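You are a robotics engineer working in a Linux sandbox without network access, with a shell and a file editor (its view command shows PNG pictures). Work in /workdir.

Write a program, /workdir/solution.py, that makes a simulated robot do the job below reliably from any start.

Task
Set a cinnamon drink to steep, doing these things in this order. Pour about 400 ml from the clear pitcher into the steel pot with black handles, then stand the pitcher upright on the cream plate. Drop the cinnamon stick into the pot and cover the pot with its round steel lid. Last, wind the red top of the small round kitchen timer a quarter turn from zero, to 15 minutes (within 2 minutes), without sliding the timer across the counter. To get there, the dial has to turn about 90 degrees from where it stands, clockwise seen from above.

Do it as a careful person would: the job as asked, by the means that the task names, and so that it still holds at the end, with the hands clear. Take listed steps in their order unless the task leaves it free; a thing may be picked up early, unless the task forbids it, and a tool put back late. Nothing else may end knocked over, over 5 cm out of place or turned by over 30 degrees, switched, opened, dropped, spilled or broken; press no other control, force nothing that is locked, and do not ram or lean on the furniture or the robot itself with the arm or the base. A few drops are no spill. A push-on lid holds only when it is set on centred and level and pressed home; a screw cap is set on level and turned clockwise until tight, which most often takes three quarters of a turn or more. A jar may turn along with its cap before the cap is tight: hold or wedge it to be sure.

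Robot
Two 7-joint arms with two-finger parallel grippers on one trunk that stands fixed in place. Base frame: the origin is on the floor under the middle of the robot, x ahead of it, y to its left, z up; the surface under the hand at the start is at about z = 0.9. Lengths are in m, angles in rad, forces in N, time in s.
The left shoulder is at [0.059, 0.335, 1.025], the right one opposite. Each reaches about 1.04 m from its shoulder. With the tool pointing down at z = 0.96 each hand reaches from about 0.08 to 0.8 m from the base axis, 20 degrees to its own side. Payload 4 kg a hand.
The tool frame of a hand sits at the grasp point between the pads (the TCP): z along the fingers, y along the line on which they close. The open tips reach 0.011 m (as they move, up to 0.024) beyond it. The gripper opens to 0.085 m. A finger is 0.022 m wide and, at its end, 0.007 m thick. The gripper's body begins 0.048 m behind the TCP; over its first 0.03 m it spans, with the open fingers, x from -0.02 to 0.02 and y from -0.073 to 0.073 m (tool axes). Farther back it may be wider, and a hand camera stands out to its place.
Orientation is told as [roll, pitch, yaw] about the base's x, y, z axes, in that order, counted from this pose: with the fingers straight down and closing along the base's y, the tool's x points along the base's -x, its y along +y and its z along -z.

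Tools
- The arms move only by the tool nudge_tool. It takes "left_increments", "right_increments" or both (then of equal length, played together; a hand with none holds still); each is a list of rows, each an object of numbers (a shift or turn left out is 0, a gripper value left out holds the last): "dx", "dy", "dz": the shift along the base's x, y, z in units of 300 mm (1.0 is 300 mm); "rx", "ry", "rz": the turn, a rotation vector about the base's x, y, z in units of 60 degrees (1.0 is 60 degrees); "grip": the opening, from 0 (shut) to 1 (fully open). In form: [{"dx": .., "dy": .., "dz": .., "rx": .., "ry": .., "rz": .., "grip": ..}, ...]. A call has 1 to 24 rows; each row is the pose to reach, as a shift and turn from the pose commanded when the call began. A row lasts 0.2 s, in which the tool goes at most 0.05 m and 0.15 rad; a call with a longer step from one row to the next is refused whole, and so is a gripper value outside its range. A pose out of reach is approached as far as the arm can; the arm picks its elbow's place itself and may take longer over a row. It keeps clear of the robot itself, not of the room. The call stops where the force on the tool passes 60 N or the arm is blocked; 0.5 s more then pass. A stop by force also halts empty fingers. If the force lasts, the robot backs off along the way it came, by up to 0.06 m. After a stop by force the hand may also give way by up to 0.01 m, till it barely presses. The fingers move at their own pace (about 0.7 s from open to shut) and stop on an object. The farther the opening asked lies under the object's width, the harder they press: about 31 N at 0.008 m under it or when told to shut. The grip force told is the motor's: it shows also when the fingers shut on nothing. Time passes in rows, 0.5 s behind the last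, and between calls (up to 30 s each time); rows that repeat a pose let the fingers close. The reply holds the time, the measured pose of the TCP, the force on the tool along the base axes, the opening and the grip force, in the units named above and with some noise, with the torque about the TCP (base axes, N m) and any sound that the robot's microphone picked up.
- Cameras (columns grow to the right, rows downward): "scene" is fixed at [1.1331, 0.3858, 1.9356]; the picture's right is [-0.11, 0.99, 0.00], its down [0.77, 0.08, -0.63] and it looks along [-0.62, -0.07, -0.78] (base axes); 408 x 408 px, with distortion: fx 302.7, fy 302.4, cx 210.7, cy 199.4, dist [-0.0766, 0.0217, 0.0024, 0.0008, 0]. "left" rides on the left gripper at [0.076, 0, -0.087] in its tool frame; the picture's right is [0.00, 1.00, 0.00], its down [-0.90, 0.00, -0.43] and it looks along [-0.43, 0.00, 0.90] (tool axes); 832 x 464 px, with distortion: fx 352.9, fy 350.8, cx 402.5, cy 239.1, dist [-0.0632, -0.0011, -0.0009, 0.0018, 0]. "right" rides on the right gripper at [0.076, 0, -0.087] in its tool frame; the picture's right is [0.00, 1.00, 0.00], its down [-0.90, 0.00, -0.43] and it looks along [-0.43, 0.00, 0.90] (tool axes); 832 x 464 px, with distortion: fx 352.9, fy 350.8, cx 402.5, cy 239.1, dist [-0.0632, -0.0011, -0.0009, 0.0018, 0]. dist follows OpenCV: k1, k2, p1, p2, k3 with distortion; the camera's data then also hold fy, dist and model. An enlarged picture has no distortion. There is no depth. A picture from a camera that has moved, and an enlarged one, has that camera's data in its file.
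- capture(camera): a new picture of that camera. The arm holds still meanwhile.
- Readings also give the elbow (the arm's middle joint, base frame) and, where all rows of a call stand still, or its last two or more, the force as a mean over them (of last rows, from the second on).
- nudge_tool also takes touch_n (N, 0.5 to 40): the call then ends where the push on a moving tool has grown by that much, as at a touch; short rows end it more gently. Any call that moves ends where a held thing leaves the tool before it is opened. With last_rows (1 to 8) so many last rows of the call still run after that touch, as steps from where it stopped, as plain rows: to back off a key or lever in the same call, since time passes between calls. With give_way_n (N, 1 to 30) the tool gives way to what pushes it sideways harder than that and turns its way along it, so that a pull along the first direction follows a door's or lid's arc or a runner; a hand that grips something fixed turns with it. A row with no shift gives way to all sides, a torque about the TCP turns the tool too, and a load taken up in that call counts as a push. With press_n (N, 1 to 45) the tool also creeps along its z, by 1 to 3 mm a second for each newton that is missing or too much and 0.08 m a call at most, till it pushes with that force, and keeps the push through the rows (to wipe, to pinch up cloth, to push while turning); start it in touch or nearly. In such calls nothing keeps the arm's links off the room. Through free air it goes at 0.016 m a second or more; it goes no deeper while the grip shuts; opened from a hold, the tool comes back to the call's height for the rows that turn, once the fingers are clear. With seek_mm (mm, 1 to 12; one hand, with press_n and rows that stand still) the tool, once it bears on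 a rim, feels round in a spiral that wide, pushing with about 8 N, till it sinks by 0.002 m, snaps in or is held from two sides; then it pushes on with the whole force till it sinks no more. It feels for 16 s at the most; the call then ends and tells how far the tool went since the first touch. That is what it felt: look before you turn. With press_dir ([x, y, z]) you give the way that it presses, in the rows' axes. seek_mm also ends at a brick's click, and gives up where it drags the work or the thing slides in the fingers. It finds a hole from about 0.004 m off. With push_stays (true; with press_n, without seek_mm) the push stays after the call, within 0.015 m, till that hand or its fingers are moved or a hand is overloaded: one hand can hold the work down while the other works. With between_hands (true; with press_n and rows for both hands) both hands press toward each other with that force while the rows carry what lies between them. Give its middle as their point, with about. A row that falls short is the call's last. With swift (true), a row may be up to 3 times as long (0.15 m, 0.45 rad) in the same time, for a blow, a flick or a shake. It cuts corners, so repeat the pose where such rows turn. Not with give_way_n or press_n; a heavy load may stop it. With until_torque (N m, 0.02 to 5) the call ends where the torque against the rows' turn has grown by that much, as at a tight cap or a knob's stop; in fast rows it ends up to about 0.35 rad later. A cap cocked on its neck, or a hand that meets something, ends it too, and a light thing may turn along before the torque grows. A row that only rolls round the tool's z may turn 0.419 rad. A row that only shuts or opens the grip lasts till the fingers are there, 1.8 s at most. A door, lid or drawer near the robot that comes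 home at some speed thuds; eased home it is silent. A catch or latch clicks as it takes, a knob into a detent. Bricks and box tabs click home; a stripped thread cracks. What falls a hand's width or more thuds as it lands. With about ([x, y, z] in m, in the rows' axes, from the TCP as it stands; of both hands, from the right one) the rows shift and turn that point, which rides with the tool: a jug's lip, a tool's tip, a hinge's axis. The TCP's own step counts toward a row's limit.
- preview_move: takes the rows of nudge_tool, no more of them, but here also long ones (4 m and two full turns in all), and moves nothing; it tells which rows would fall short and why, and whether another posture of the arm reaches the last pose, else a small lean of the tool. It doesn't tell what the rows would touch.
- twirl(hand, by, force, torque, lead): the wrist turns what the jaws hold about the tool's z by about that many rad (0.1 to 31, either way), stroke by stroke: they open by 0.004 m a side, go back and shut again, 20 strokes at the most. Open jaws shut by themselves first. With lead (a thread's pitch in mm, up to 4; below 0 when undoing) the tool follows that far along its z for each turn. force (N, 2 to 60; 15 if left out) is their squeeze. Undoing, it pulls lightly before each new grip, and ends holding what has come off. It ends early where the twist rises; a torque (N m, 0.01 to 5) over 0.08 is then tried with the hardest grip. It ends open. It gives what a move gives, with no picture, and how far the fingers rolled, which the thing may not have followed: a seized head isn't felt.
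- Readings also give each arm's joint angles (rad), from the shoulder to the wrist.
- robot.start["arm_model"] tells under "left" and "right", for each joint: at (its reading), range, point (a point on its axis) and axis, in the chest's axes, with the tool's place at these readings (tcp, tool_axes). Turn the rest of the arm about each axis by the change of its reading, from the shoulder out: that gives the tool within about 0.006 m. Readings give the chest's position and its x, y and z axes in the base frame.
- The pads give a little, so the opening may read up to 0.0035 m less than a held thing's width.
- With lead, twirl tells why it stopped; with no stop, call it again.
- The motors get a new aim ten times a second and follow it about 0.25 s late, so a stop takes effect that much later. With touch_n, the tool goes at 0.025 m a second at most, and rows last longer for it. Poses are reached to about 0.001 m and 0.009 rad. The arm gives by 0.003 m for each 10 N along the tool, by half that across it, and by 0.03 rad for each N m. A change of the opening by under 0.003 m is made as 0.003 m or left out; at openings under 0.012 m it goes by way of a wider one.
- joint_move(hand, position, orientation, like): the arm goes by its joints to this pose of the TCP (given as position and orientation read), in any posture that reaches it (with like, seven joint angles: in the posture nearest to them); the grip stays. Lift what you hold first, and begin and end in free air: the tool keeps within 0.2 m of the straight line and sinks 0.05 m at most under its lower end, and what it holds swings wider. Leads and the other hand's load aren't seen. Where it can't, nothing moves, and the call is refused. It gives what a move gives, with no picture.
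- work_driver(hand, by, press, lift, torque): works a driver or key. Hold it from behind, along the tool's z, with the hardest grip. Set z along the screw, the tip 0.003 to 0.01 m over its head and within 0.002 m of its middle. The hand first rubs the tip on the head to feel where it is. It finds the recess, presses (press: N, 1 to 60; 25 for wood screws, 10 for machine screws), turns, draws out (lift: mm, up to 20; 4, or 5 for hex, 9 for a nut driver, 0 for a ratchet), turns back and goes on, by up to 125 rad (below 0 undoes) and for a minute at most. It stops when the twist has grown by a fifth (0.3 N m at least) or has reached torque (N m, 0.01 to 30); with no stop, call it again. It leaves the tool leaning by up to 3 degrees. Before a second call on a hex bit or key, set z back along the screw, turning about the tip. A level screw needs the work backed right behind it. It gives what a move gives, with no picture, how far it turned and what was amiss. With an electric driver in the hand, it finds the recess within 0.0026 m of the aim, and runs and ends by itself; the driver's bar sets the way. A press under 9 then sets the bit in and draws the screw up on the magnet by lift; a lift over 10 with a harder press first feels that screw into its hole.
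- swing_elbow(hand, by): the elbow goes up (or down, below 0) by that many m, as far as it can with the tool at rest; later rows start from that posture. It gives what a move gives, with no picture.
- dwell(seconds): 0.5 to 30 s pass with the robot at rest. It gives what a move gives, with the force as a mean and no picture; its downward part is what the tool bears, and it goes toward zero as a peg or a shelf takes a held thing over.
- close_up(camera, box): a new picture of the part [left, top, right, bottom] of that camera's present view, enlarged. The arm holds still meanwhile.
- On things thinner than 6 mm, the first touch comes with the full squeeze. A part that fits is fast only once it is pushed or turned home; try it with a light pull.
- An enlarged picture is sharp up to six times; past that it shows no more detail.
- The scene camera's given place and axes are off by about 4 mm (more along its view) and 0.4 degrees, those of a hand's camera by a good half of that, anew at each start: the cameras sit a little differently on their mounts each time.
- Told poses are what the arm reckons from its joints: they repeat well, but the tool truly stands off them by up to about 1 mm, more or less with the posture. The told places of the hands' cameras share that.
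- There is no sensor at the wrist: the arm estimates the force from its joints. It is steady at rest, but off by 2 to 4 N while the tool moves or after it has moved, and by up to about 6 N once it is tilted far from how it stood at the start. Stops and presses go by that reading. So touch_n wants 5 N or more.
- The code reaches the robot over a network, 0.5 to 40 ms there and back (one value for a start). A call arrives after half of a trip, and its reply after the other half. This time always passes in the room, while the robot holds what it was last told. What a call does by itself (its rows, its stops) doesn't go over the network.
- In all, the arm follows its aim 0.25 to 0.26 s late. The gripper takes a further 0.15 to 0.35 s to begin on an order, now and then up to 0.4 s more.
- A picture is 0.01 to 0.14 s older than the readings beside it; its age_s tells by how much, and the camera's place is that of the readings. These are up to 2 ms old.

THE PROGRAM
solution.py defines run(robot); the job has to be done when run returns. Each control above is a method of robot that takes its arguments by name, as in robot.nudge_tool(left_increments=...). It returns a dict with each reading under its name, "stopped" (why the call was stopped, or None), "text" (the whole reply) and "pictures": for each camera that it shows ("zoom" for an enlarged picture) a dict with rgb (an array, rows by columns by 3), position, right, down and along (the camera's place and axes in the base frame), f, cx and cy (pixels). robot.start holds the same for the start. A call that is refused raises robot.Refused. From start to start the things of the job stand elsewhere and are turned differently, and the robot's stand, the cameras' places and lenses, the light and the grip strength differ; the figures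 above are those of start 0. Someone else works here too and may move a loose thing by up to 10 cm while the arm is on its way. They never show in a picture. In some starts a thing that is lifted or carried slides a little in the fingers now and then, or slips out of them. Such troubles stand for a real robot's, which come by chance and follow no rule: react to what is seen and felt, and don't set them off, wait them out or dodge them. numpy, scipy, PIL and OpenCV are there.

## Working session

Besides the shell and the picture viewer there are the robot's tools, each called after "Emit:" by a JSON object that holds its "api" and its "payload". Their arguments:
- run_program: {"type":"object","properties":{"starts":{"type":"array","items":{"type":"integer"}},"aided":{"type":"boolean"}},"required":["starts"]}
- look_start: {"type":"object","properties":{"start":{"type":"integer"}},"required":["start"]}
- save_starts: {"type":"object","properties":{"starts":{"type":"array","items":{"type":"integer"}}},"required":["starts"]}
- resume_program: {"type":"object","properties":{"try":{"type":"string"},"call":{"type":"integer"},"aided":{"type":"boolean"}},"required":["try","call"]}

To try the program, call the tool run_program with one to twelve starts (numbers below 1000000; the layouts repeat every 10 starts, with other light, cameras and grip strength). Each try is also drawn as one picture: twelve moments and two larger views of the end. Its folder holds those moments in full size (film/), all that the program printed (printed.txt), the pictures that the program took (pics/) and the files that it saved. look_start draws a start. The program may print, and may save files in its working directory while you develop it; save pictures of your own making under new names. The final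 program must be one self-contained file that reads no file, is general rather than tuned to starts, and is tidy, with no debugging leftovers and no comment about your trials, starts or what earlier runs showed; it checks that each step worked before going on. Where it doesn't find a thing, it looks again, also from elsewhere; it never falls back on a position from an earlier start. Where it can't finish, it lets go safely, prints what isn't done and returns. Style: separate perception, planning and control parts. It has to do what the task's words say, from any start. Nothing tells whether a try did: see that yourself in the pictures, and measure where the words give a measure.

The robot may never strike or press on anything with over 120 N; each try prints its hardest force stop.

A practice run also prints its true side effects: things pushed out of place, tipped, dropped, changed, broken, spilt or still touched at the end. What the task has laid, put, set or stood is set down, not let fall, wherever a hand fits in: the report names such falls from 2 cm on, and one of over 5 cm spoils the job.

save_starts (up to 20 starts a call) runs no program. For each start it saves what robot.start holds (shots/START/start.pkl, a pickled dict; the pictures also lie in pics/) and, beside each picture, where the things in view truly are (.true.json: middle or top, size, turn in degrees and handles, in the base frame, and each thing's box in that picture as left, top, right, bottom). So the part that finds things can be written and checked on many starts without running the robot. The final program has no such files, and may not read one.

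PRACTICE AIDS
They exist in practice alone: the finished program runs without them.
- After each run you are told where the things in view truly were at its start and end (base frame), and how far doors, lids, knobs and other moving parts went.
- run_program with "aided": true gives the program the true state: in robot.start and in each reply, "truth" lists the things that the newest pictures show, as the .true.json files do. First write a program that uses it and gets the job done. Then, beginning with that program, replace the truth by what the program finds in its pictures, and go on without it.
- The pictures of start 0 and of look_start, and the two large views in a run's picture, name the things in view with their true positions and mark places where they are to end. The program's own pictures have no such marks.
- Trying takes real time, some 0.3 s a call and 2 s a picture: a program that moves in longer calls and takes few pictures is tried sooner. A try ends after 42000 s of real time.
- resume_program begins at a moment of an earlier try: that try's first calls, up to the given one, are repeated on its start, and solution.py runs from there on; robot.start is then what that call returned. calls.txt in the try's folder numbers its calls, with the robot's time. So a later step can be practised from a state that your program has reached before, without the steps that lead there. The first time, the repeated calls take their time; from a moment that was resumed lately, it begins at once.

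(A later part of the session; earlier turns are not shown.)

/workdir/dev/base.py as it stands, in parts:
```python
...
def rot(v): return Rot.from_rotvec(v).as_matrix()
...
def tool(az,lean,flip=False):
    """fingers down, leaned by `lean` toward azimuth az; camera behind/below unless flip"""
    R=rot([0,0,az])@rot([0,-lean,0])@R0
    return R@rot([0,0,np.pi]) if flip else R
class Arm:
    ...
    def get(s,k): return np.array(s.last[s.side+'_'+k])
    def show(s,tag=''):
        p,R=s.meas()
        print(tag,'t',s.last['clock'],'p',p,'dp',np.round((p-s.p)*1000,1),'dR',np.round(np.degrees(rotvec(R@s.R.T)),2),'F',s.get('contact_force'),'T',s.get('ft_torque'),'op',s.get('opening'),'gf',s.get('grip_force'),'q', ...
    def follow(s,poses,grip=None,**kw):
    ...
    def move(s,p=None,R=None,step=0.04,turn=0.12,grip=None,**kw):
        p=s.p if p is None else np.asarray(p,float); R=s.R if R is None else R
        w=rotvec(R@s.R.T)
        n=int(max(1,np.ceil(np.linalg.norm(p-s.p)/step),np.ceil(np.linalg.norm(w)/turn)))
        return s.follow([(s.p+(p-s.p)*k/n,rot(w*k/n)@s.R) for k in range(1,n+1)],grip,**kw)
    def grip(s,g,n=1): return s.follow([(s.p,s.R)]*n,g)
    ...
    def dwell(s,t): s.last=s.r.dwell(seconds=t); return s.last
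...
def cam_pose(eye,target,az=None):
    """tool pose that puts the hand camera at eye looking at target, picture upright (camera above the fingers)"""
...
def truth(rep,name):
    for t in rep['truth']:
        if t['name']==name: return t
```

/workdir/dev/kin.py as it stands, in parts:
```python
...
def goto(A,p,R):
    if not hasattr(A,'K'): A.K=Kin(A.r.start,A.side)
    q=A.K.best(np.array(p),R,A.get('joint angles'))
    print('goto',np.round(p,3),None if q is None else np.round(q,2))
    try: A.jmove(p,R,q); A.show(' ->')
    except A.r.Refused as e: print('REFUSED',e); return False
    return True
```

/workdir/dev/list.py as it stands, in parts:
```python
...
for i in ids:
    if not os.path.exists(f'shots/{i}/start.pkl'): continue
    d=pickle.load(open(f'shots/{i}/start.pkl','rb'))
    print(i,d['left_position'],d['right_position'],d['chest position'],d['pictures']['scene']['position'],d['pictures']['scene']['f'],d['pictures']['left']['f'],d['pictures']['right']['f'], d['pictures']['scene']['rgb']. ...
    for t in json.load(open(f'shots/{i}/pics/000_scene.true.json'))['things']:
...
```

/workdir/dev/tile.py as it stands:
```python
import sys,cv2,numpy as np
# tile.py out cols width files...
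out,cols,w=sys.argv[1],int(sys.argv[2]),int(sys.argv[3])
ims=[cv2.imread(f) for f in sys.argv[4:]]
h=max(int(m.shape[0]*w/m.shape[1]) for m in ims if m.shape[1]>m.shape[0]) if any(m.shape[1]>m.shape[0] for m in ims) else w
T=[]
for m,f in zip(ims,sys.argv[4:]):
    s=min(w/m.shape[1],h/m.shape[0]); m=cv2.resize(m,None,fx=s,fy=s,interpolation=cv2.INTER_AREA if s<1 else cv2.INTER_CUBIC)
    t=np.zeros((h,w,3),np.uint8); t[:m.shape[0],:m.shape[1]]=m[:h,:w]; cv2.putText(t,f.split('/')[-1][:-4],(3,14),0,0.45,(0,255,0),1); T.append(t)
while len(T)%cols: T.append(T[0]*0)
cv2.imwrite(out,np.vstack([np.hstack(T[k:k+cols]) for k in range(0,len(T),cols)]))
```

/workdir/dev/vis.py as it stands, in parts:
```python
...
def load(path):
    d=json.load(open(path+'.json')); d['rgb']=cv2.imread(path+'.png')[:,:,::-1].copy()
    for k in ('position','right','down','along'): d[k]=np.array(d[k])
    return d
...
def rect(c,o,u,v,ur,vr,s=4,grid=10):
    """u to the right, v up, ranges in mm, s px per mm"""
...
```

View /workdir/dev/o.png

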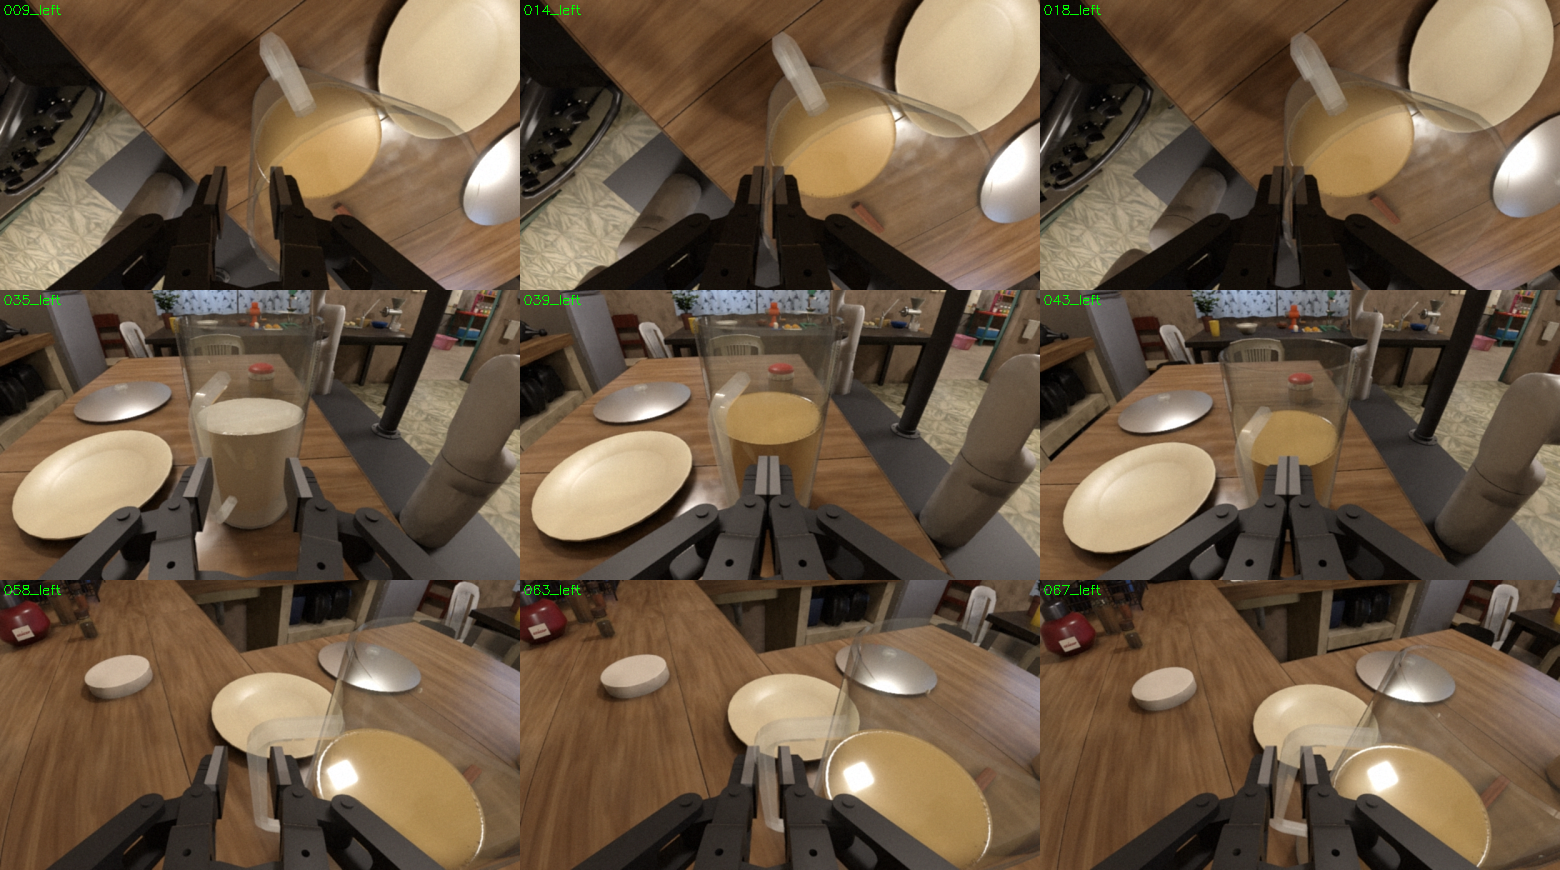

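```bash
cd /workdir
cat > dev/t.py <<'E'
import sys,glob,pickle; sys.path.insert(0,'dev')
from vis import *
T=[]
for i in (0,11,2,14,5,6,17,8,19):
    c=pickle.load(open(f'shots/{i}/start.pkl','rb'))['pictures']['scene']
    im=rect(c,[0,0,0.9],[0,1,0],[-1,0,0],(-500,1200),(-1200,0),s=0.32,grid=100)
    cv2.putText(im,str(i),(30,40),0,0.8,(0,0,255),2); T.append(im)
cv2.imwrite('dev/o.png',np.vstack([np.hstack(T[k:k+3]) for k in (0,3,6)]))
E
python3 dev/t.py
```

```text
(no output)
```

View /workdir/dev/o.png

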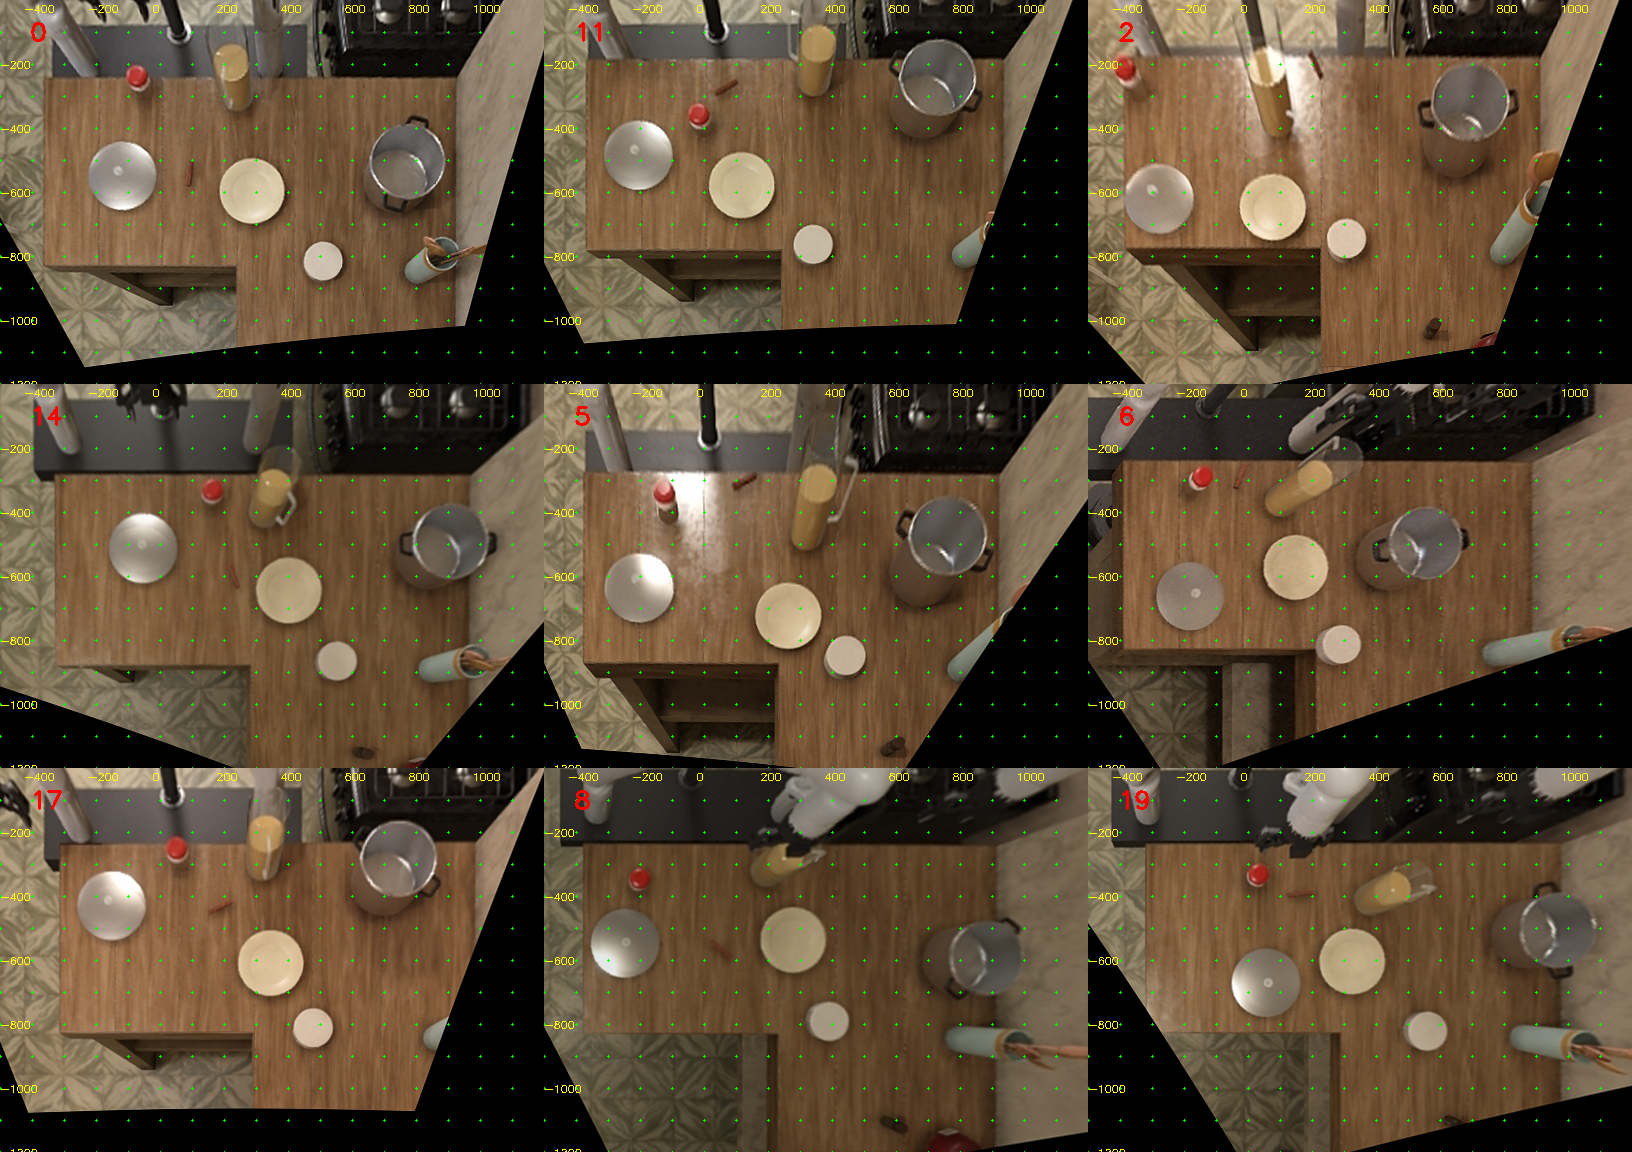

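```bash
cd /workdir
cat > dev/e1.py <<'E'
def pitcher(robot):
    t=truth(robot.capture(camera='scene'),'plastic pitcher'); y=np.radians(t['yaw'])
    c=np.array([*t['centre'][:2],0.9])+rot([0,0,y])@[0.0195,-0.002,0]
    return c,y+np.radians(170)
def brief(robot,tag):
    t=truth(robot.capture(camera='scene'),'plastic pitcher'); print('   ',tag,t['centre'],t['yaw'],'tilt',t['tilt'],t['foot_top_z'])
def test(robot,A,p,R,op,lift=0.025):
    if not goto(A,p+[0,0,0.1],R): return
    A.grip(op)
    A.move(p,step=0.02,touch_n=10)
    A.grip(0); A.dwell(1); brief(robot,'gripped')
    A.move(p+[0,0,lift],step=0.005); A.dwell(1); A.show('lifted'); brief(robot,'lifted')
    A.dwell(20); brief(robot,'20s')
    A.move(p,step=0.005); A.grip(op,3);  A.move(p+[0,0,0.1],step=0.02)
def run(robot):
    L=Arm(robot,'left')
    goto(L,[0.4,0.4,1.25],tool(0,0,True))
    for lean,h in ((0,0.183),(0,0.172),(12,0.18),(25,0.18),(40,0.18)):
        c,a=pitcher(robot); print('RIM',lean,h)
        b=np.radians(-90); u=np.array([np.cos(b),np.sin(b),0])
        R=tool(0,np.radians(lean),True)
        test(robot,L,c+0.0535*u+[0,0,h]-[0.005*R[0,2],0,0],R,0.3)
E
cat dev/base.py dev/kin.py dev/e1.py > solution.py
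```

```text
(no output)
```

Emit:
{"api": "run_program", "payload": {"starts": [9], "aided": true}}

```text
start 9: the program ran to its end; ended at 203 s after 76 calls; force stops 0; side effects: none; picture: runs/007_start9/film.png
truly, at the start (base frame, m): plastic pitcher middle [0.413, 0.39, 1.0], turned -86.0 degrees; steel pot middle [0.525, 0.843, 0.954], turned 11.0 degrees; plastic plate middle [0.607, 0.311, 0.909], turned 94.0 degrees; cinnamon stick middle [0.395, 0.155, 0.905], turned 97.0 degrees; steel pot lid middle [0.672, 0.05, 0.919], turned 65.0 degrees; dial middle [0.35, 0.016, 0.948], turned to 0.0 degrees (shut 0.0, open 355.0); kitchen timer middle [0.35, 0.016, 0.917], turned 27.0 degrees
truly, at the end (base frame, m): plastic pitcher middle [0.406, 0.317, 1.0], turned -73.0 degrees; steel pot middle [0.525, 0.843, 0.954], turned 11.0 degrees; plastic plate middle [0.607, 0.311, 0.909], turned 94.0 degrees; cinnamon stick middle [0.395, 0.155, 0.905], turned 97.0 degrees; steel pot lid middle [0.672, 0.05, 0.919], turned 65.0 degrees; dial middle [0.35, 0.016, 0.948], turned to 0.0 degrees (shut 0.0, open 355.0); kitchen timer middle [0.35, 0.016, 0.917], turned 27.0 degrees
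truly, parts that move: dial turns from 0 (shut) to 355 (open) degrees: 0 at the start, 0 to 0 on the way, 0 at the end
 [ 0.3  0.4 -1.5] T [-0.02  0.06  0.15] op 0.0258 gf 0.0 q [-0.061  0.101 -0.138  1.351  0.014  1.691 -0.073] stop None
    gripped [0.408, 0.378, 1.0] -81.0 tilt 0 [0.9, 1.1]
lifted t 60.7 p [0.411  0.3081 1.0967] dp [-0.   0.2 -0.3] dR [ 0.    0.11 -0.09] F [  0.1   1.  -10.3] T [-0.72 -0.08  0.05] op 0.0049 gf 23.1 q [-0.061  0.099 -0.136  1.592  0.014  1.454 -0.073] stop None
    lifted [0.408, 0.375, 1.022] -81.0 tilt 2 [0.919, 1.125]
    20s [0.408, 0.375, 1.022] -81.0 tilt 2 [0.919, 1.125]
RIM 12 0.18
goto [0.409 0.299 1.18 ] [-0.03 -0.06 -0.12  1.51  0.01  1.48 -0.09]
 -> t 87.8 p [0.4087 0.299  1.1803] dp [-0.3  0.1  0.3] dR [ 0.11  0.2  -0.07] F [ 0.1  0.1 -1.4] T [-0.07  0.06  0.09] op 0.0258 gf 0.1 q [-0.049 -0.056 -0.141  1.503  0.014  1.489 -0.093] stop None
    gripped [0.41, 0.37, 1.0] -82.0 tilt 0 [0.9, 1.1]
lifted t 99.2 p [0.4091 0.2989 1.1049] dp [ 0.1 -0.  -0.1] dR [-0.22  0.2   0.16] F [ -0.6   0.8 -10.9] T [-0.56 -0.16  0.05] op 0.0057 gf 24.4 q [-0.049 -0.056 -0.14   1.744  0.009  1.248 -0.096] stop None
    lifted [0.406, 0.359, 1.017] -76.0 tilt 7 [0.908, 1.126]
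    20s [0.406, 0.359, 1.017] -76.0 tilt 7 [0.908, 1.126]
RIM 25 0.18
goto [0.41  0.278 1.18 ] [-0.04 -0.21 -0.19  1.7   0.03  1.22 -0.16]
 -> t 126.9 p [0.4101 0.2783 1.1801] dp [0.1 0.2 0.1] dR [ 0.1  -0.1  -0.04] F [-0.7 -0.3 -0.7] T [-0.06 -0.09  0.06] op 0.0258 gf 0.0 q [-0.024 -0.211 -0.182  1.7    0.033  1.218 -0.164] stop None
    gripped [0.406, 0.349, 1.001] -73.0 tilt 1 [0.899, 1.103]
lifted t 138.3 p [0.4099 0.2777 1.1046] dp [-0.1 -0.4 -0.4] dR [-0.1   0.02  0.04] F [ -1.1   1.3 -11. ] T [-0.71 -0.29  0.07] op 0.0065 gf 25.0 q [-0.024 -0.202 -0.194  1.934  0.04   0.977 -0.19 ] stop None
    lifted [0.405, 0.341, 1.02] -71.0 tilt 3 [0.916, 1.124]
    20s [0.405, 0.341, 1.02] -71.0 tilt 3 [0.916, 1.124]
RIM 40 0.18
goto [0.409 0.265 1.18 ] [ 0.02 -0.38 -0.21  1.93  0.1   0.9  -0.28]
 -> t 166.0 p [0.4085 0.2653 1.1794] dp [-0.1  0.  -0.6] dR [ 0.13 -0.11  0.09] F [-1.1  0.4  0. ] T [-0.19  0.09  0.12] op 0.0251 gf 0.0 q [ 0.012 -0.379 -0.216  1.937  0.103  0.895 -0.279] stop None
    gripped [0.402, 0.334, 1.002] -70.0 tilt 2 [0.899, 1.104]
lifted t 177.1 p [0.4085 0.265  1.105 ] dp [-0.1 -0.3  0. ] dR [-0.    0.24  0.09] F [ -0.4   0.  -10.8] T [-0.39 -0.04 -0.03] op 0.0099 gf 24.5 q [-0.016 -0.353 -0.258  2.155  0.127  0.656 -0.335] stop None
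    lifted [0.404, 0.323, 1.016] -69.0 tilt 6 [0.907, 1.124]
    20s [0.404, 0.323, 1.016] -69.0 tilt 6 [0.907, 1.124]
```

```bash
cd /workdir; grep -v -e '^goto' -e '^ ->' $(ls -d runs/* | tail -1)/printed.txt | cut -c1-150
```

```text
RIM 0 0.183
    gripped [0.411, 0.388, 1.0] -84.0 tilt 0 [0.9, 1.1]
lifted t 22.8 p [0.4128 0.3169 1.1077] dp [ 0.4 -0.  -0.3] dR [-0.11 -0.    0.02] F [  1.9   0.7 -11.3] T [-0.57  0.18  0.05] op 0.0057 gf 24.0 q [-0.
    lifted [0.411, 0.384, 1.022] -84.0 tilt 3 [0.919, 1.125]
    20s [0.411, 0.384, 1.022] -84.0 tilt 3 [0.918, 1.125]
RIM 0 0.172
    gripped [0.408, 0.378, 1.0] -81.0 tilt 0 [0.9, 1.1]
lifted t 60.7 p [0.411  0.3081 1.0967] dp [-0.   0.2 -0.3] dR [ 0.    0.11 -0.09] F [  0.1   1.  -10.3] T [-0.72 -0.08  0.05] op 0.0049 gf 23.1 q [-0.
    lifted [0.408, 0.375, 1.022] -81.0 tilt 2 [0.919, 1.125]
    20s [0.408, 0.375, 1.022] -81.0 tilt 2 [0.919, 1.125]
RIM 12 0.18
    gripped [0.41, 0.37, 1.0] -82.0 tilt 0 [0.9, 1.1]
lifted t 99.2 p [0.4091 0.2989 1.1049] dp [ 0.1 -0.  -0.1] dR [-0.22  0.2   0.16] F [ -0.6   0.8 -10.9] T [-0.56 -0.16  0.05] op 0.0057 gf 24.4 q [-0.
    lifted [0.406, 0.359, 1.017] -76.0 tilt 7 [0.908, 1.126]
    20s [0.406, 0.359, 1.017] -76.0 tilt 7 [0.908, 1.126]
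RIM 25 0.18
    gripped [0.406, 0.349, 1.001] -73.0 tilt 1 [0.899, 1.103]
lifted t 138.3 p [0.4099 0.2777 1.1046] dp [-0.1 -0.4 -0.4] dR [-0.1   0.02  0.04] F [ -1.1   1.3 -11. ] T [-0.71 -0.29  0.07] op 0.0065 gf 25.0 q [-0
    lifted [0.405, 0.341, 1.02] -71.0 tilt 3 [0.916, 1.124]
    20s [0.405, 0.341, 1.02] -71.0 tilt 3 [0.916, 1.124]
RIM 40 0.18
    gripped [0.402, 0.334, 1.002] -70.0 tilt 2 [0.899, 1.104]
lifted t 177.1 p [0.4085 0.265  1.105 ] dp [-0.1 -0.3  0. ] dR [-0.    0.24  0.09] F [ -0.4   0.  -10.8] T [-0.39 -0.04 -0.03] op 0.0099 gf 24.5 q [-0
    lifted [0.404, 0.323, 1.016] -69.0 tilt 6 [0.907, 1.124]
    20s [0.404, 0.323, 1.016] -69.0 tilt 6 [0.907, 1.124]
```

```bash
cd /workdir
cat > dev/e1.py <<'E'
def pitcher(robot):
    t=truth(robot.capture(camera='scene'),'plastic pitcher'); y=np.radians(t['yaw'])
    c=np.array([*t['centre'][:2],0.9])+rot([0,0,y])@[0.0195,-0.002,0]
    return c,y+np.radians(170)
def brief(robot,tag):
    t=truth(robot.capture(camera='scene'),'plastic pitcher'); print('   ',tag,t['centre'],t['yaw'],'tilt',t['tilt'],t['foot_top_z'])
def szoom(robot,P,half):
    c=robot.start['pictures']['scene']
    Q=np.array(P)-c['position']; z=Q@c['along']; u=c['cx']+c['f']*(Q@c['right'])/z; v=c['cy']+c['f']*(Q@c['down'])/z
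    h=half/z*c['f']
    robot.close_up(camera='scene',box=[int(u-h),int(v-h),int(u+h),int(v+h)])
H=0.174
G=np.array([[0,-1,0],[-1,0,0],[0,0,-1.]]).T  # tool axes in the pitcher frame
G=np.array([[0,-1.,0],[-1,0,0],[0,0,-1]]).T
def tcp(lip,az,th):
    Rp=rot([0,0,az])@rot([0,th,0])
    return np.array(lip)+Rp@(np.array([-0.0535,0,H])-[0.055,0,0.2]),Rp@G
def path(A,a,b,n):
    a=np.array(a);b=np.array(b)
    A.follow([tcp(x[:3],np.radians(x[3]),np.radians(x[4])) for x in [a+(b-a)*k/n for k in range(1,n+1)]])
def run(robot):
    L=Arm(robot,'left')
    goto(L,[0.4,0.4,1.25],tool(0,0,True))
    c,a=pitcher(robot); print(c)
    az=150; d=np.array([np.cos(np.radians(az)),np.sin(np.radians(az)),0])
    lip=c+0.055*d+[0,0,.2]
    p,R=tcp(lip,np.radians(az),0); print(R)
    goto(L,p+[0,0,0.1],R); L.grip(0.3); robot.capture(camera='left'); L.move(p,step=0.02,touch_n=10); L.grip(0); L.dwell(1); L.show('gripped'); robot.capture(camera='left')
    s0=[*lip,az,0]; s1=[*(lip+[0,0,0.04]),az,0]
    path(L,s0,s1,8); L.dwell(2); L.show('up'); brief(robot,'up'); robot.capture(camera='left')
    s2=[0.50,0.60,1.15,180,20]; path(L,s1,s2,24); L.show('s2');robot.capture(camera='left')
    s3=[0.56,0.843,1.13,180,40]; path(L,s2,s3,24); L.dwell(1); L.show('s3'); brief(robot,'s3');robot.capture(camera='left')
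    s=s3
    for th,z in ((52,1.09),(58,1.075),(62,1.065),(66,1.06),(70,1.055)):
        n=[0.56,0.843,z,180,th]; path(L,s,n,12); s=n; L.show(th); print([l for l in L.last['text'].split('\n') if 'sound' in l or 'hear' in l]); robot.capture(camera='left'); szoom(robot,[0.58,0.843,1.0],0.2)
        L.dwell(4); L.show(th); brief(robot,th)
    path(L,s,s3,12); path(L,s3,s2,24); path(L,s2,s1,24);robot.capture(camera='left');  L.dwell(2); L.show('up'); brief(robot,'up'); robot.capture(camera='left')
    path(L,s1,s0,8); L.dwell(2); robot.capture(camera='left'); L.grip(0.3,3); L.move(p+[0,0,0.1]); robot.capture(camera='left'); szoom(robot,[0.525,0.843,0.95],0.2)
E
cat dev/base.py dev/kin.py dev/e1.py > solution.py
```

```text
(no output)
```

Emit:
{"api": "run_program", "payload": {"starts": [9], "aided": true}}

```text
start 9: the program ran to its end; ended at 104 s after 58 calls; force stops 0; side effects: none; picture: runs/008_start9/film.png
truly, at the start (base frame, m): plastic pitcher middle [0.413, 0.39, 1.0], turned -86.0 degrees; steel pot middle [0.525, 0.843, 0.954], turned 11.0 degrees; plastic plate middle [0.607, 0.311, 0.909], turned 94.0 degrees; cinnamon stick middle [0.395, 0.155, 0.905], turned 97.0 degrees; steel pot lid middle [0.672, 0.05, 0.919], turned 65.0 degrees; dial middle [0.35, 0.016, 0.948], turned to 0.0 degrees (shut 0.0, open 355.0); kitchen timer middle [0.35, 0.016, 0.917], turned 27.0 degrees
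truly, at the end (base frame, m): plastic pitcher middle [0.403, 0.342, 1.0], turned -87.0 degrees; steel pot middle [0.525, 0.843, 0.954], turned 11.0 degrees; plastic plate middle [0.607, 0.311, 0.909], turned 94.0 degrees; cinnamon stick middle [0.395, 0.155, 0.905], turned 97.0 degrees; steel pot lid middle [0.672, 0.05, 0.919], turned 65.0 degrees; dial middle [0.35, 0.016, 0.948], turned to 0.0 degrees (shut 0.0, open 355.0); kitchen timer middle [0.35, 0.016, 0.917], turned 27.0 degrees
truly, parts that move: dial turns from 0 (shut) to 355 (open) degrees: 0 at the start, 0 to 0 on the way, 0 at the end
-11.6] T [-0.11 -0.11  0.06] op 0.0057 gf 24.1 q [-0.941  0.681 -0.033  0.857 -0.688  1.126 -0.501] stop None
[]
52 t 47.0 p [0.6379 0.7924 1.1546] dp [ -9.4 -50.6  -4.9] dR [ 0.    4.22 -0.01] F [ -3.7  -1.  -11.9] T [-0.13 -0.13  0.06] op 0.0057 gf 23.3 q [-0.941  0.681 -0.033  0.857 -0.688  1.126 -0.501] stop None
    52 [0.653, 0.808, 1.06] -64.0 tilt 49 [0.928, 1.191]
58 t 49.9 p [0.6303 0.7924 1.1496] dp [ -9.2 -50.6  -3.6] dR [-0.01  3.91  0.22] F [ -2.3  -1.8 -10.9] T [0.09 0.27 0.31] op 0.0057 gf 23.5 q [-1.023  0.637 -0.115  1.042 -0.812  0.99  -0.328] stop None
[]
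58 t 54.5 p [0.6298 0.7928 1.1483] dp [ -9.7 -50.2  -4.9] dR [-0.01  3.91  0.22] F [ -2.9  -1.5 -12.1] T [0.07 0.12 0.29] op 0.0057 gf 23.7 q [-1.025  0.639 -0.115  1.044 -0.812  0.988 -0.326] stop None
    58 [0.655, 0.808, 1.056] -67.0 tilt 55 [0.927, 1.185]
62 t 57.7 p [0.6239 0.7928 1.1442] dp [-10.  -50.2  -4.4] dR [-0.13  3.73  0.33] F [ -2.9  -1.7 -11.1] T [-0.26  0.23  0.24] op 0.0057 gf 23.9 q [-1.091  0.623 -0.182  1.152 -0.913  0.915 -0.188] stop None
[]
62 t 62.3 p [0.624  0.7926 1.1444] dp [ -9.9 -50.4  -4.2] dR [-0.01  3.73  0.22] F [ -1.7   0.  -10.2] T [-0.36  0.45  0.03] op 0.0057 gf 23.4 q [-1.089  0.623 -0.182  1.152 -0.913  0.915 -0.188] stop None
    62 [0.656, 0.808, 1.054] -69.0 tilt 59 [0.927, 1.18]
66 t 65.2 p [0.618  0.7924 1.1449] dp [ -9.9 -50.6  -3.6] dR [ 0.12  4.18 -0.12] F [-2.2 -1.4 -9.6] T [0.02 0.58 0.31] op 0.0057 gf 24.0 q [-1.147  0.62  -0.236  1.218 -0.997  0.883 -0.073] stop None
[]
66 t 69.8 p [0.618  0.7925 1.1452] dp [ -9.9 -50.5  -3.3] dR [ 0.12  4.06 -0.12] F [-2.3 -1.6 -9.1] T [0.02 0.55 0.31] op 0.0057 gf 24.0 q [-1.147  0.62  -0.236  1.218 -0.997  0.883 -0.073] stop None
    66 [0.656, 0.808, 1.057] -71.0 tilt 63 [0.933, 1.181]
70 t 72.8 p [0.6124 0.7925 1.1452] dp [ -9.1 -50.5  -2.9] dR [-0.01  4.4   0.22] F [-3.7 -1.2 -7.8] T [-0.06  0.54  0.27] op 0.0057 gf 23.8 q [-1.206  0.62  -0.295  1.29  -1.096  0.846  0.052] stop None
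[]
70 t 77.3 p [0.6124 0.7923 1.1452] dp [ -9.1 -50.7  -2.9] dR [-0.01  4.28  0.22] F [-3.7 -1.4 -7.2] T [-0.06  0.54  0.29] op 0.0057 gf 23.5 q [-1.208  0.62  -0.295  1.292 -1.096  0.846  0.052] stop None
    70 [0.656, 0.808, 1.06] -73.0 tilt 67 [0.939, 1.18]
up t 95.5 p [0.4495 0.2931 1.1108] dp [ -9.2 -50.6  -3.2] dR [ 1.91  3.07 -0.09] F [ 0.8  1.5 -7.9] T [-0.39 -0.29  0.08] op 0.0057 gf 23.9 q [ 0.12   0.227  0.01   1.393  0.024  1.58  -1.155] stop None
    up [0.402, 0.339, 1.038] -84.0 tilt 2 [0.936, 1.14]
```

```bash
cd /workdir; D=$(ls -d runs/* | tail -1); grep -v -e '^goto' -e '^ ->' $D/printed.txt | cut -c1-220;  python3 dev/tile.py dev/o.png 4 416 $(ls $D/pics/*left.png | tail -14);  python3 dev/tile.py dev/o2.png 6 280 $D/pics/*zoom.png; python3 -c "
import cv2,numpy as np
a=cv2.imread('dev/o.png');b=cv2.imread('dev/o2.png')[:,:a.shape[1]];cv2.imwrite('dev/o.png',np.vstack([a,b]))"
```

```text
[0.41236512 0.37040799 0.9       ]
[[ 0.5        0.8660254  0.       ]
 [ 0.8660254 -0.5        0.       ]
 [ 0.         0.        -1.       ]]
gripped t 22.2 p [0.4585 0.3446 1.0737] dp [-0.2  0.9 -0.3] dR [ 0.31  0.88 -0.32] F [0.  4.2 1. ] T [ 0.01  0.46 -0.14] op 0.0057 gf 23.5 q [-0.047  0.225 -0.016  1.511  0.009  1.422 -1.011] stop None
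up t 26.9 p [0.4591 0.3439 1.1142] dp [0.4 0.2 0.2] dR [0.16 0.04 0.02] F [  0.4   0.5 -11.2] T [-0.37 -0.47  0.07] op 0.0057 gf 23.9 q [-0.045  0.204 -0.012  1.408  0.005  1.531 -1.014] stop None
    up [0.416, 0.387, 1.038] -84.0 tilt 2 [0.935, 1.141]
s2 t 32.5 p [0.6114 0.6002 1.1626] dp [ 0.6  0.2 -0.1] dR [-0.11  0.12 -0.18] F [ -0.7  -0.5 -11.1] T [-0.05 -0.25  0.09] op 0.0057 gf 24.5 q [-0.471  0.534  0.175  0.826 -0.286  1.501 -0.979] stop None
s3 t 38.6 p [0.6509 0.7924 1.1734] dp [ -8.9 -50.6  -6.4] dR [-0.    4.19  0.1 ] F [ -1.7   0.2 -10.5] T [-0.08 -0.05  0.22] op 0.0057 gf 23.7 q [-0.846  0.979  0.08   0.037 -0.536  1.669 -0.876] stop None
    s3 [0.645, 0.808, 1.077] -59.0 tilt 37 [0.945, 1.21]
52 t 42.4 p [0.6379 0.7925 1.1545] dp [ -9.4 -50.5  -5. ] dR [ 0.    4.22 -0.01] F [ -3.6  -0.9 -11.6] T [-0.11 -0.11  0.06] op 0.0057 gf 24.1 q [-0.941  0.681 -0.033  0.857 -0.688  1.126 -0.501] stop None
[]
52 t 47.0 p [0.6379 0.7924 1.1546] dp [ -9.4 -50.6  -4.9] dR [ 0.    4.22 -0.01] F [ -3.7  -1.  -11.9] T [-0.13 -0.13  0.06] op 0.0057 gf 23.3 q [-0.941  0.681 -0.033  0.857 -0.688  1.126 -0.501] stop None
    52 [0.653, 0.808, 1.06] -64.0 tilt 49 [0.928, 1.191]
58 t 49.9 p [0.6303 0.7924 1.1496] dp [ -9.2 -50.6  -3.6] dR [-0.01  3.91  0.22] F [ -2.3  -1.8 -10.9] T [0.09 0.27 0.31] op 0.0057 gf 23.5 q [-1.023  0.637 -0.115  1.042 -0.812  0.99  -0.328] stop None
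[]
58 t 54.5 p [0.6298 0.7928 1.1483] dp [ -9.7 -50.2  -4.9] dR [-0.01  3.91  0.22] F [ -2.9  -1.5 -12.1] T [0.07 0.12 0.29] op 0.0057 gf 23.7 q [-1.025  0.639 -0.115  1.044 -0.812  0.988 -0.326] stop None
    58 [0.655, 0.808, 1.056] -67.0 tilt 55 [0.927, 1.185]
62 t 57.7 p [0.6239 0.7928 1.1442] dp [-10.  -50.2  -4.4] dR [-0.13  3.73  0.33] F [ -2.9  -1.7 -11.1] T [-0.26  0.23  0.24] op 0.0057 gf 23.9 q [-1.091  0.623 -0.182  1.152 -0.913  0.915 -0.188] stop None
[]
62 t 62.3 p [0.624  0.7926 1.1444] dp [ -9.9 -50.4  -4.2] dR [-0.01  3.73  0.22] F [ -1.7   0.  -10.2] T [-0.36  0.45  0.03] op 0.0057 gf 23.4 q [-1.089  0.623 -0.182  1.152 -0.913  0.915 -0.188] stop None
    62 [0.656, 0.808, 1.054] -69.0 tilt 59 [0.927, 1.18]
66 t 65.2 p [0.618  0.7924 1.1449] dp [ -9.9 -50.6  -3.6] dR [ 0.12  4.18 -0.12] F [-2.2 -1.4 -9.6] T [0.02 0.58 0.31] op 0.0057 gf 24.0 q [-1.147  0.62  -0.236  1.218 -0.997  0.883 -0.073] stop None
[]
66 t 69.8 p [0.618  0.7925 1.1452] dp [ -9.9 -50.5  -3.3] dR [ 0.12  4.06 -0.12] F [-2.3 -1.6 -9.1] T [0.02 0.55 0.31] op 0.0057 gf 24.0 q [-1.147  0.62  -0.236  1.218 -0.997  0.883 -0.073] stop None
    66 [0.656, 0.808, 1.057] -71.0 tilt 63 [0.933, 1.181]
70 t 72.8 p [0.6124 0.7925 1.1452] dp [ -9.1 -50.5  -2.9] dR [-0.01  4.4   0.22] F [-3.7 -1.2 -7.8] T [-0.06  0.54  0.27] op 0.0057 gf 23.8 q [-1.206  0.62  -0.295  1.29  -1.096  0.846  0.052] stop None
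[]
70 t 77.3 p [0.6124 0.7923 1.1452] dp [ -9.1 -50.7  -2.9] dR [-0.01  4.28  0.22] F [-3.7 -1.4 -7.2] T [-0.06  0.54  0.29] op 0.0057 gf 23.5 q [-1.208  0.62  -0.295  1.292 -1.096  0.846  0.052] stop None
    70 [0.656, 0.808, 1.06] -73.0 tilt 67 [0.939, 1.18]
up t 95.5 p [0.4495 0.2931 1.1108] dp [ -9.2 -50.6  -3.2] dR [ 1.91  3.07 -0.09] F [ 0.8  1.5 -7.9] T [-0.39 -0.29  0.08] op 0.0057 gf 23.9 q [ 0.12   0.227  0.01   1.393  0.024  1.58  -1.155] stop None
    up [0.402, 0.339, 1.038] -84.0 tilt 2 [0.936, 1.14]
```

View /workdir/dev/o.png

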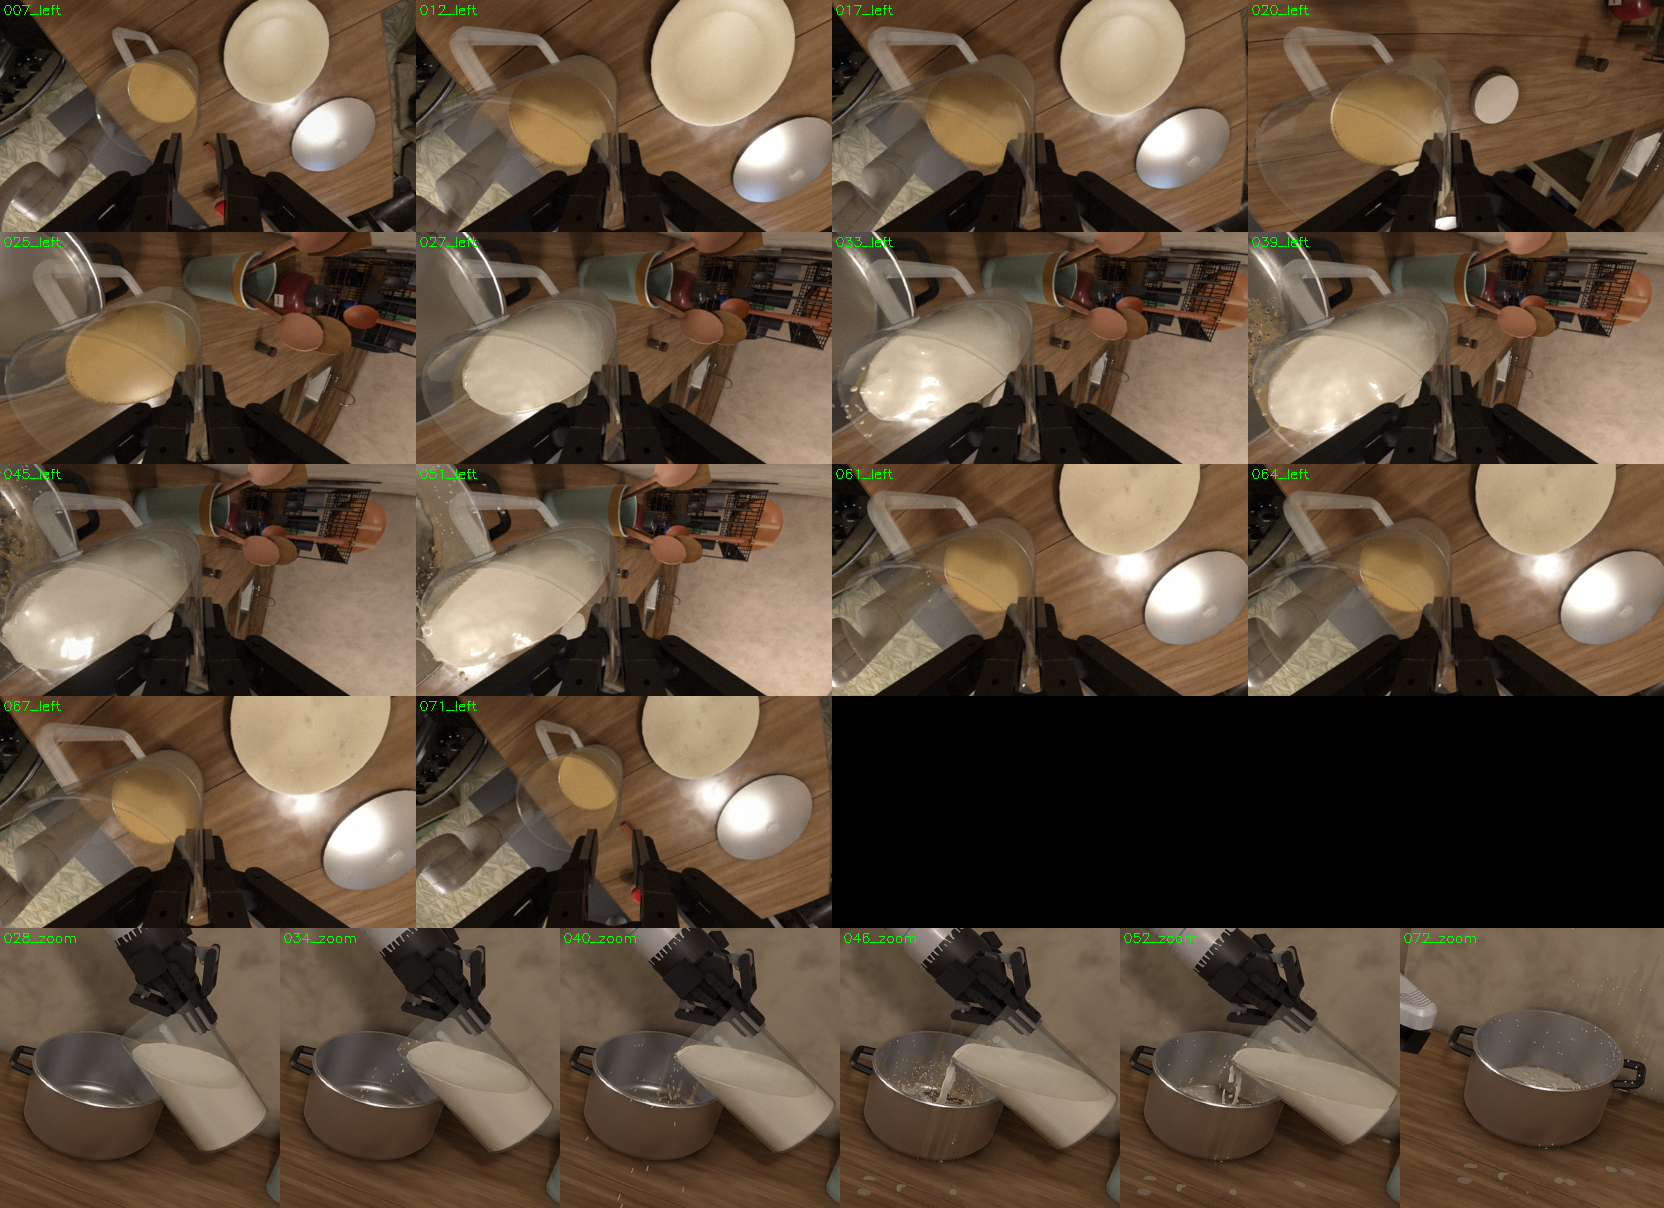

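```bash
cd /workdir
cat > dev/e1.py <<'E'
def T(robot,name,tag=''):
    t=truth(robot.capture(camera='scene'),name); print('   ',tag,name,t and {k:t[k] for k in ('centre','yaw','tilt','foot_top_z','now') if k in t}); return t
def szoom(robot,P,half,cam='scene'):
    c=robot.capture(camera=cam)['pictures'][cam]
    Q=np.array(P)-c['position']; z=Q@c['along']; u=c['cx']+c['f']*(Q@c['right'])/z; v=c['cy']+c['f']*(Q@c['down'])/z
    h=half/z*c['f']; w=h*c['rgb'].shape[1]/c['rgb'].shape[0]
    robot.close_up(camera=cam,box=[int(u-w),int(v-h),int(u+w),int(v+h)])
def sh(A,tag): print(tag,A.get('position'),'F',A.get('contact_force'),'T',A.get('ft_torque'),'op',A.get('opening'),A.get('grip_force'),A.last['stopped'],[l for l in A.last['text'].split('\n') if not l.startswith(('left_','right_','chest','clock'))])
def run(robot):
    L=Arm(robot,'left'); Q=Arm(robot,'right')
    goto(Q,[0.35,-0.3,1.25],tool(0,0,True))
    goto(L,[0.4,0.2,1.25],tool(0,0,True))
    lid=np.array(T(robot,'steel pot lid')['centre']); pot=np.array(T(robot,'steel pot')['centre'])
    lam=np.radians(35); R=tool(np.radians(-25),lam,True); k=np.array([*lid[:2],0.9345])
    off=-R[:,2]*(0.022-0.009)+R[:,0]*0.003
    goto(L,k+off+[0,0,0.2],R); L.grip(0.6); L.move(k+off+[0,0,0.03]); robot.capture(camera='left'); L.move(k+off,step=0.005,touch_n=8); sh(L,'at')
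    L.grip(0); L.dwell(1); sh(L,'grip'); T(robot,'steel pot lid'); robot.capture(camera='left')
    L.move(L.p+[0,0,0.25],step=0.02); L.dwell(1); sh(L,'up'); T(robot,'steel pot lid'); robot.capture(camera='left')
    p,Rq=cam_pose(np.array([0.45,-0.25,1.10]),k+[0,0,0.22]); goto(Q,[0.45,-0.25,1.2],tool(0.9,1.2,True)); Q.move([0.45,-0.25,1.05],tool(0.9,1.5,True)); szoom(robot,k+[0,0,.23],0.07,'right')
    R2=rot([0,0,np.radians(70)])@R; off2=rot([0,0,np.radians(70)])@off
    top=np.array([*pot[:2],1.008+0.0345])
    L.move([0.55,0.45,1.19],rot([0,0,np.radians(35)])@R,step=0.03); robot.capture(camera='left'); L.move(top+off2+[0,0,0.04],R2,step=0.03); sh(L,'over'); T(robot,'steel pot lid')
    for dx in (0,0.003,0.006,0.010):
        L.move(top+off2+[dx,0,0.01],step=0.01)
        L.move(top+off2+[dx,0,-0.012],step=0.002,touch_n=7); sh(L,f'down {dx}'); T(robot,'steel pot lid'); T(robot,'steel pot')
        L.grip(0.6,2); L.dwell(1); t=T(robot,'steel pot lid','released');  szoom(robot,top,0.16); 
        L.move(np.array([*t['centre'][:2],t['foot_top_z'][1]-0.0045])+off2); L.grip(0); L.move(L.p+[0,0,0.02])
    L.move(top+off2+[0,0,-0.012],step=0.002,touch_n=7); L.grip(0.6,2); L.move(L.p+[0,0,0.08]); robot.capture(camera='left')
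    # timer
    Q.move(Q.p+[0,0,0.2]); t=np.array(T(robot,'kitchen timer')['centre']); R=tool(np.radians(45),0,True)
    goto(Q,[*t[:2],1.1],R); robot.capture(camera='right'); Q.move([*t[:2],0.957],step=0.02); Q.grip(0); Q.dwell(1); sh(Q,'dial'); robot.capture(camera='right')
    for i in range(3):
        Q.move(R=rot([0,0,-np.radians(30)])@Q.R,turn=0.05); sh(Q,'turn'); T(robot,'kitchen timer'); T(robot,'dial')
    Q.grip(1,2); Q.move(Q.p+[0,0,0.1]); T(robot,'dial'); Q.dwell(30); T(robot,'dial')
E
cat dev/base.py dev/kin.py dev/e1.py > solution.py
```

```text
(no output)
```

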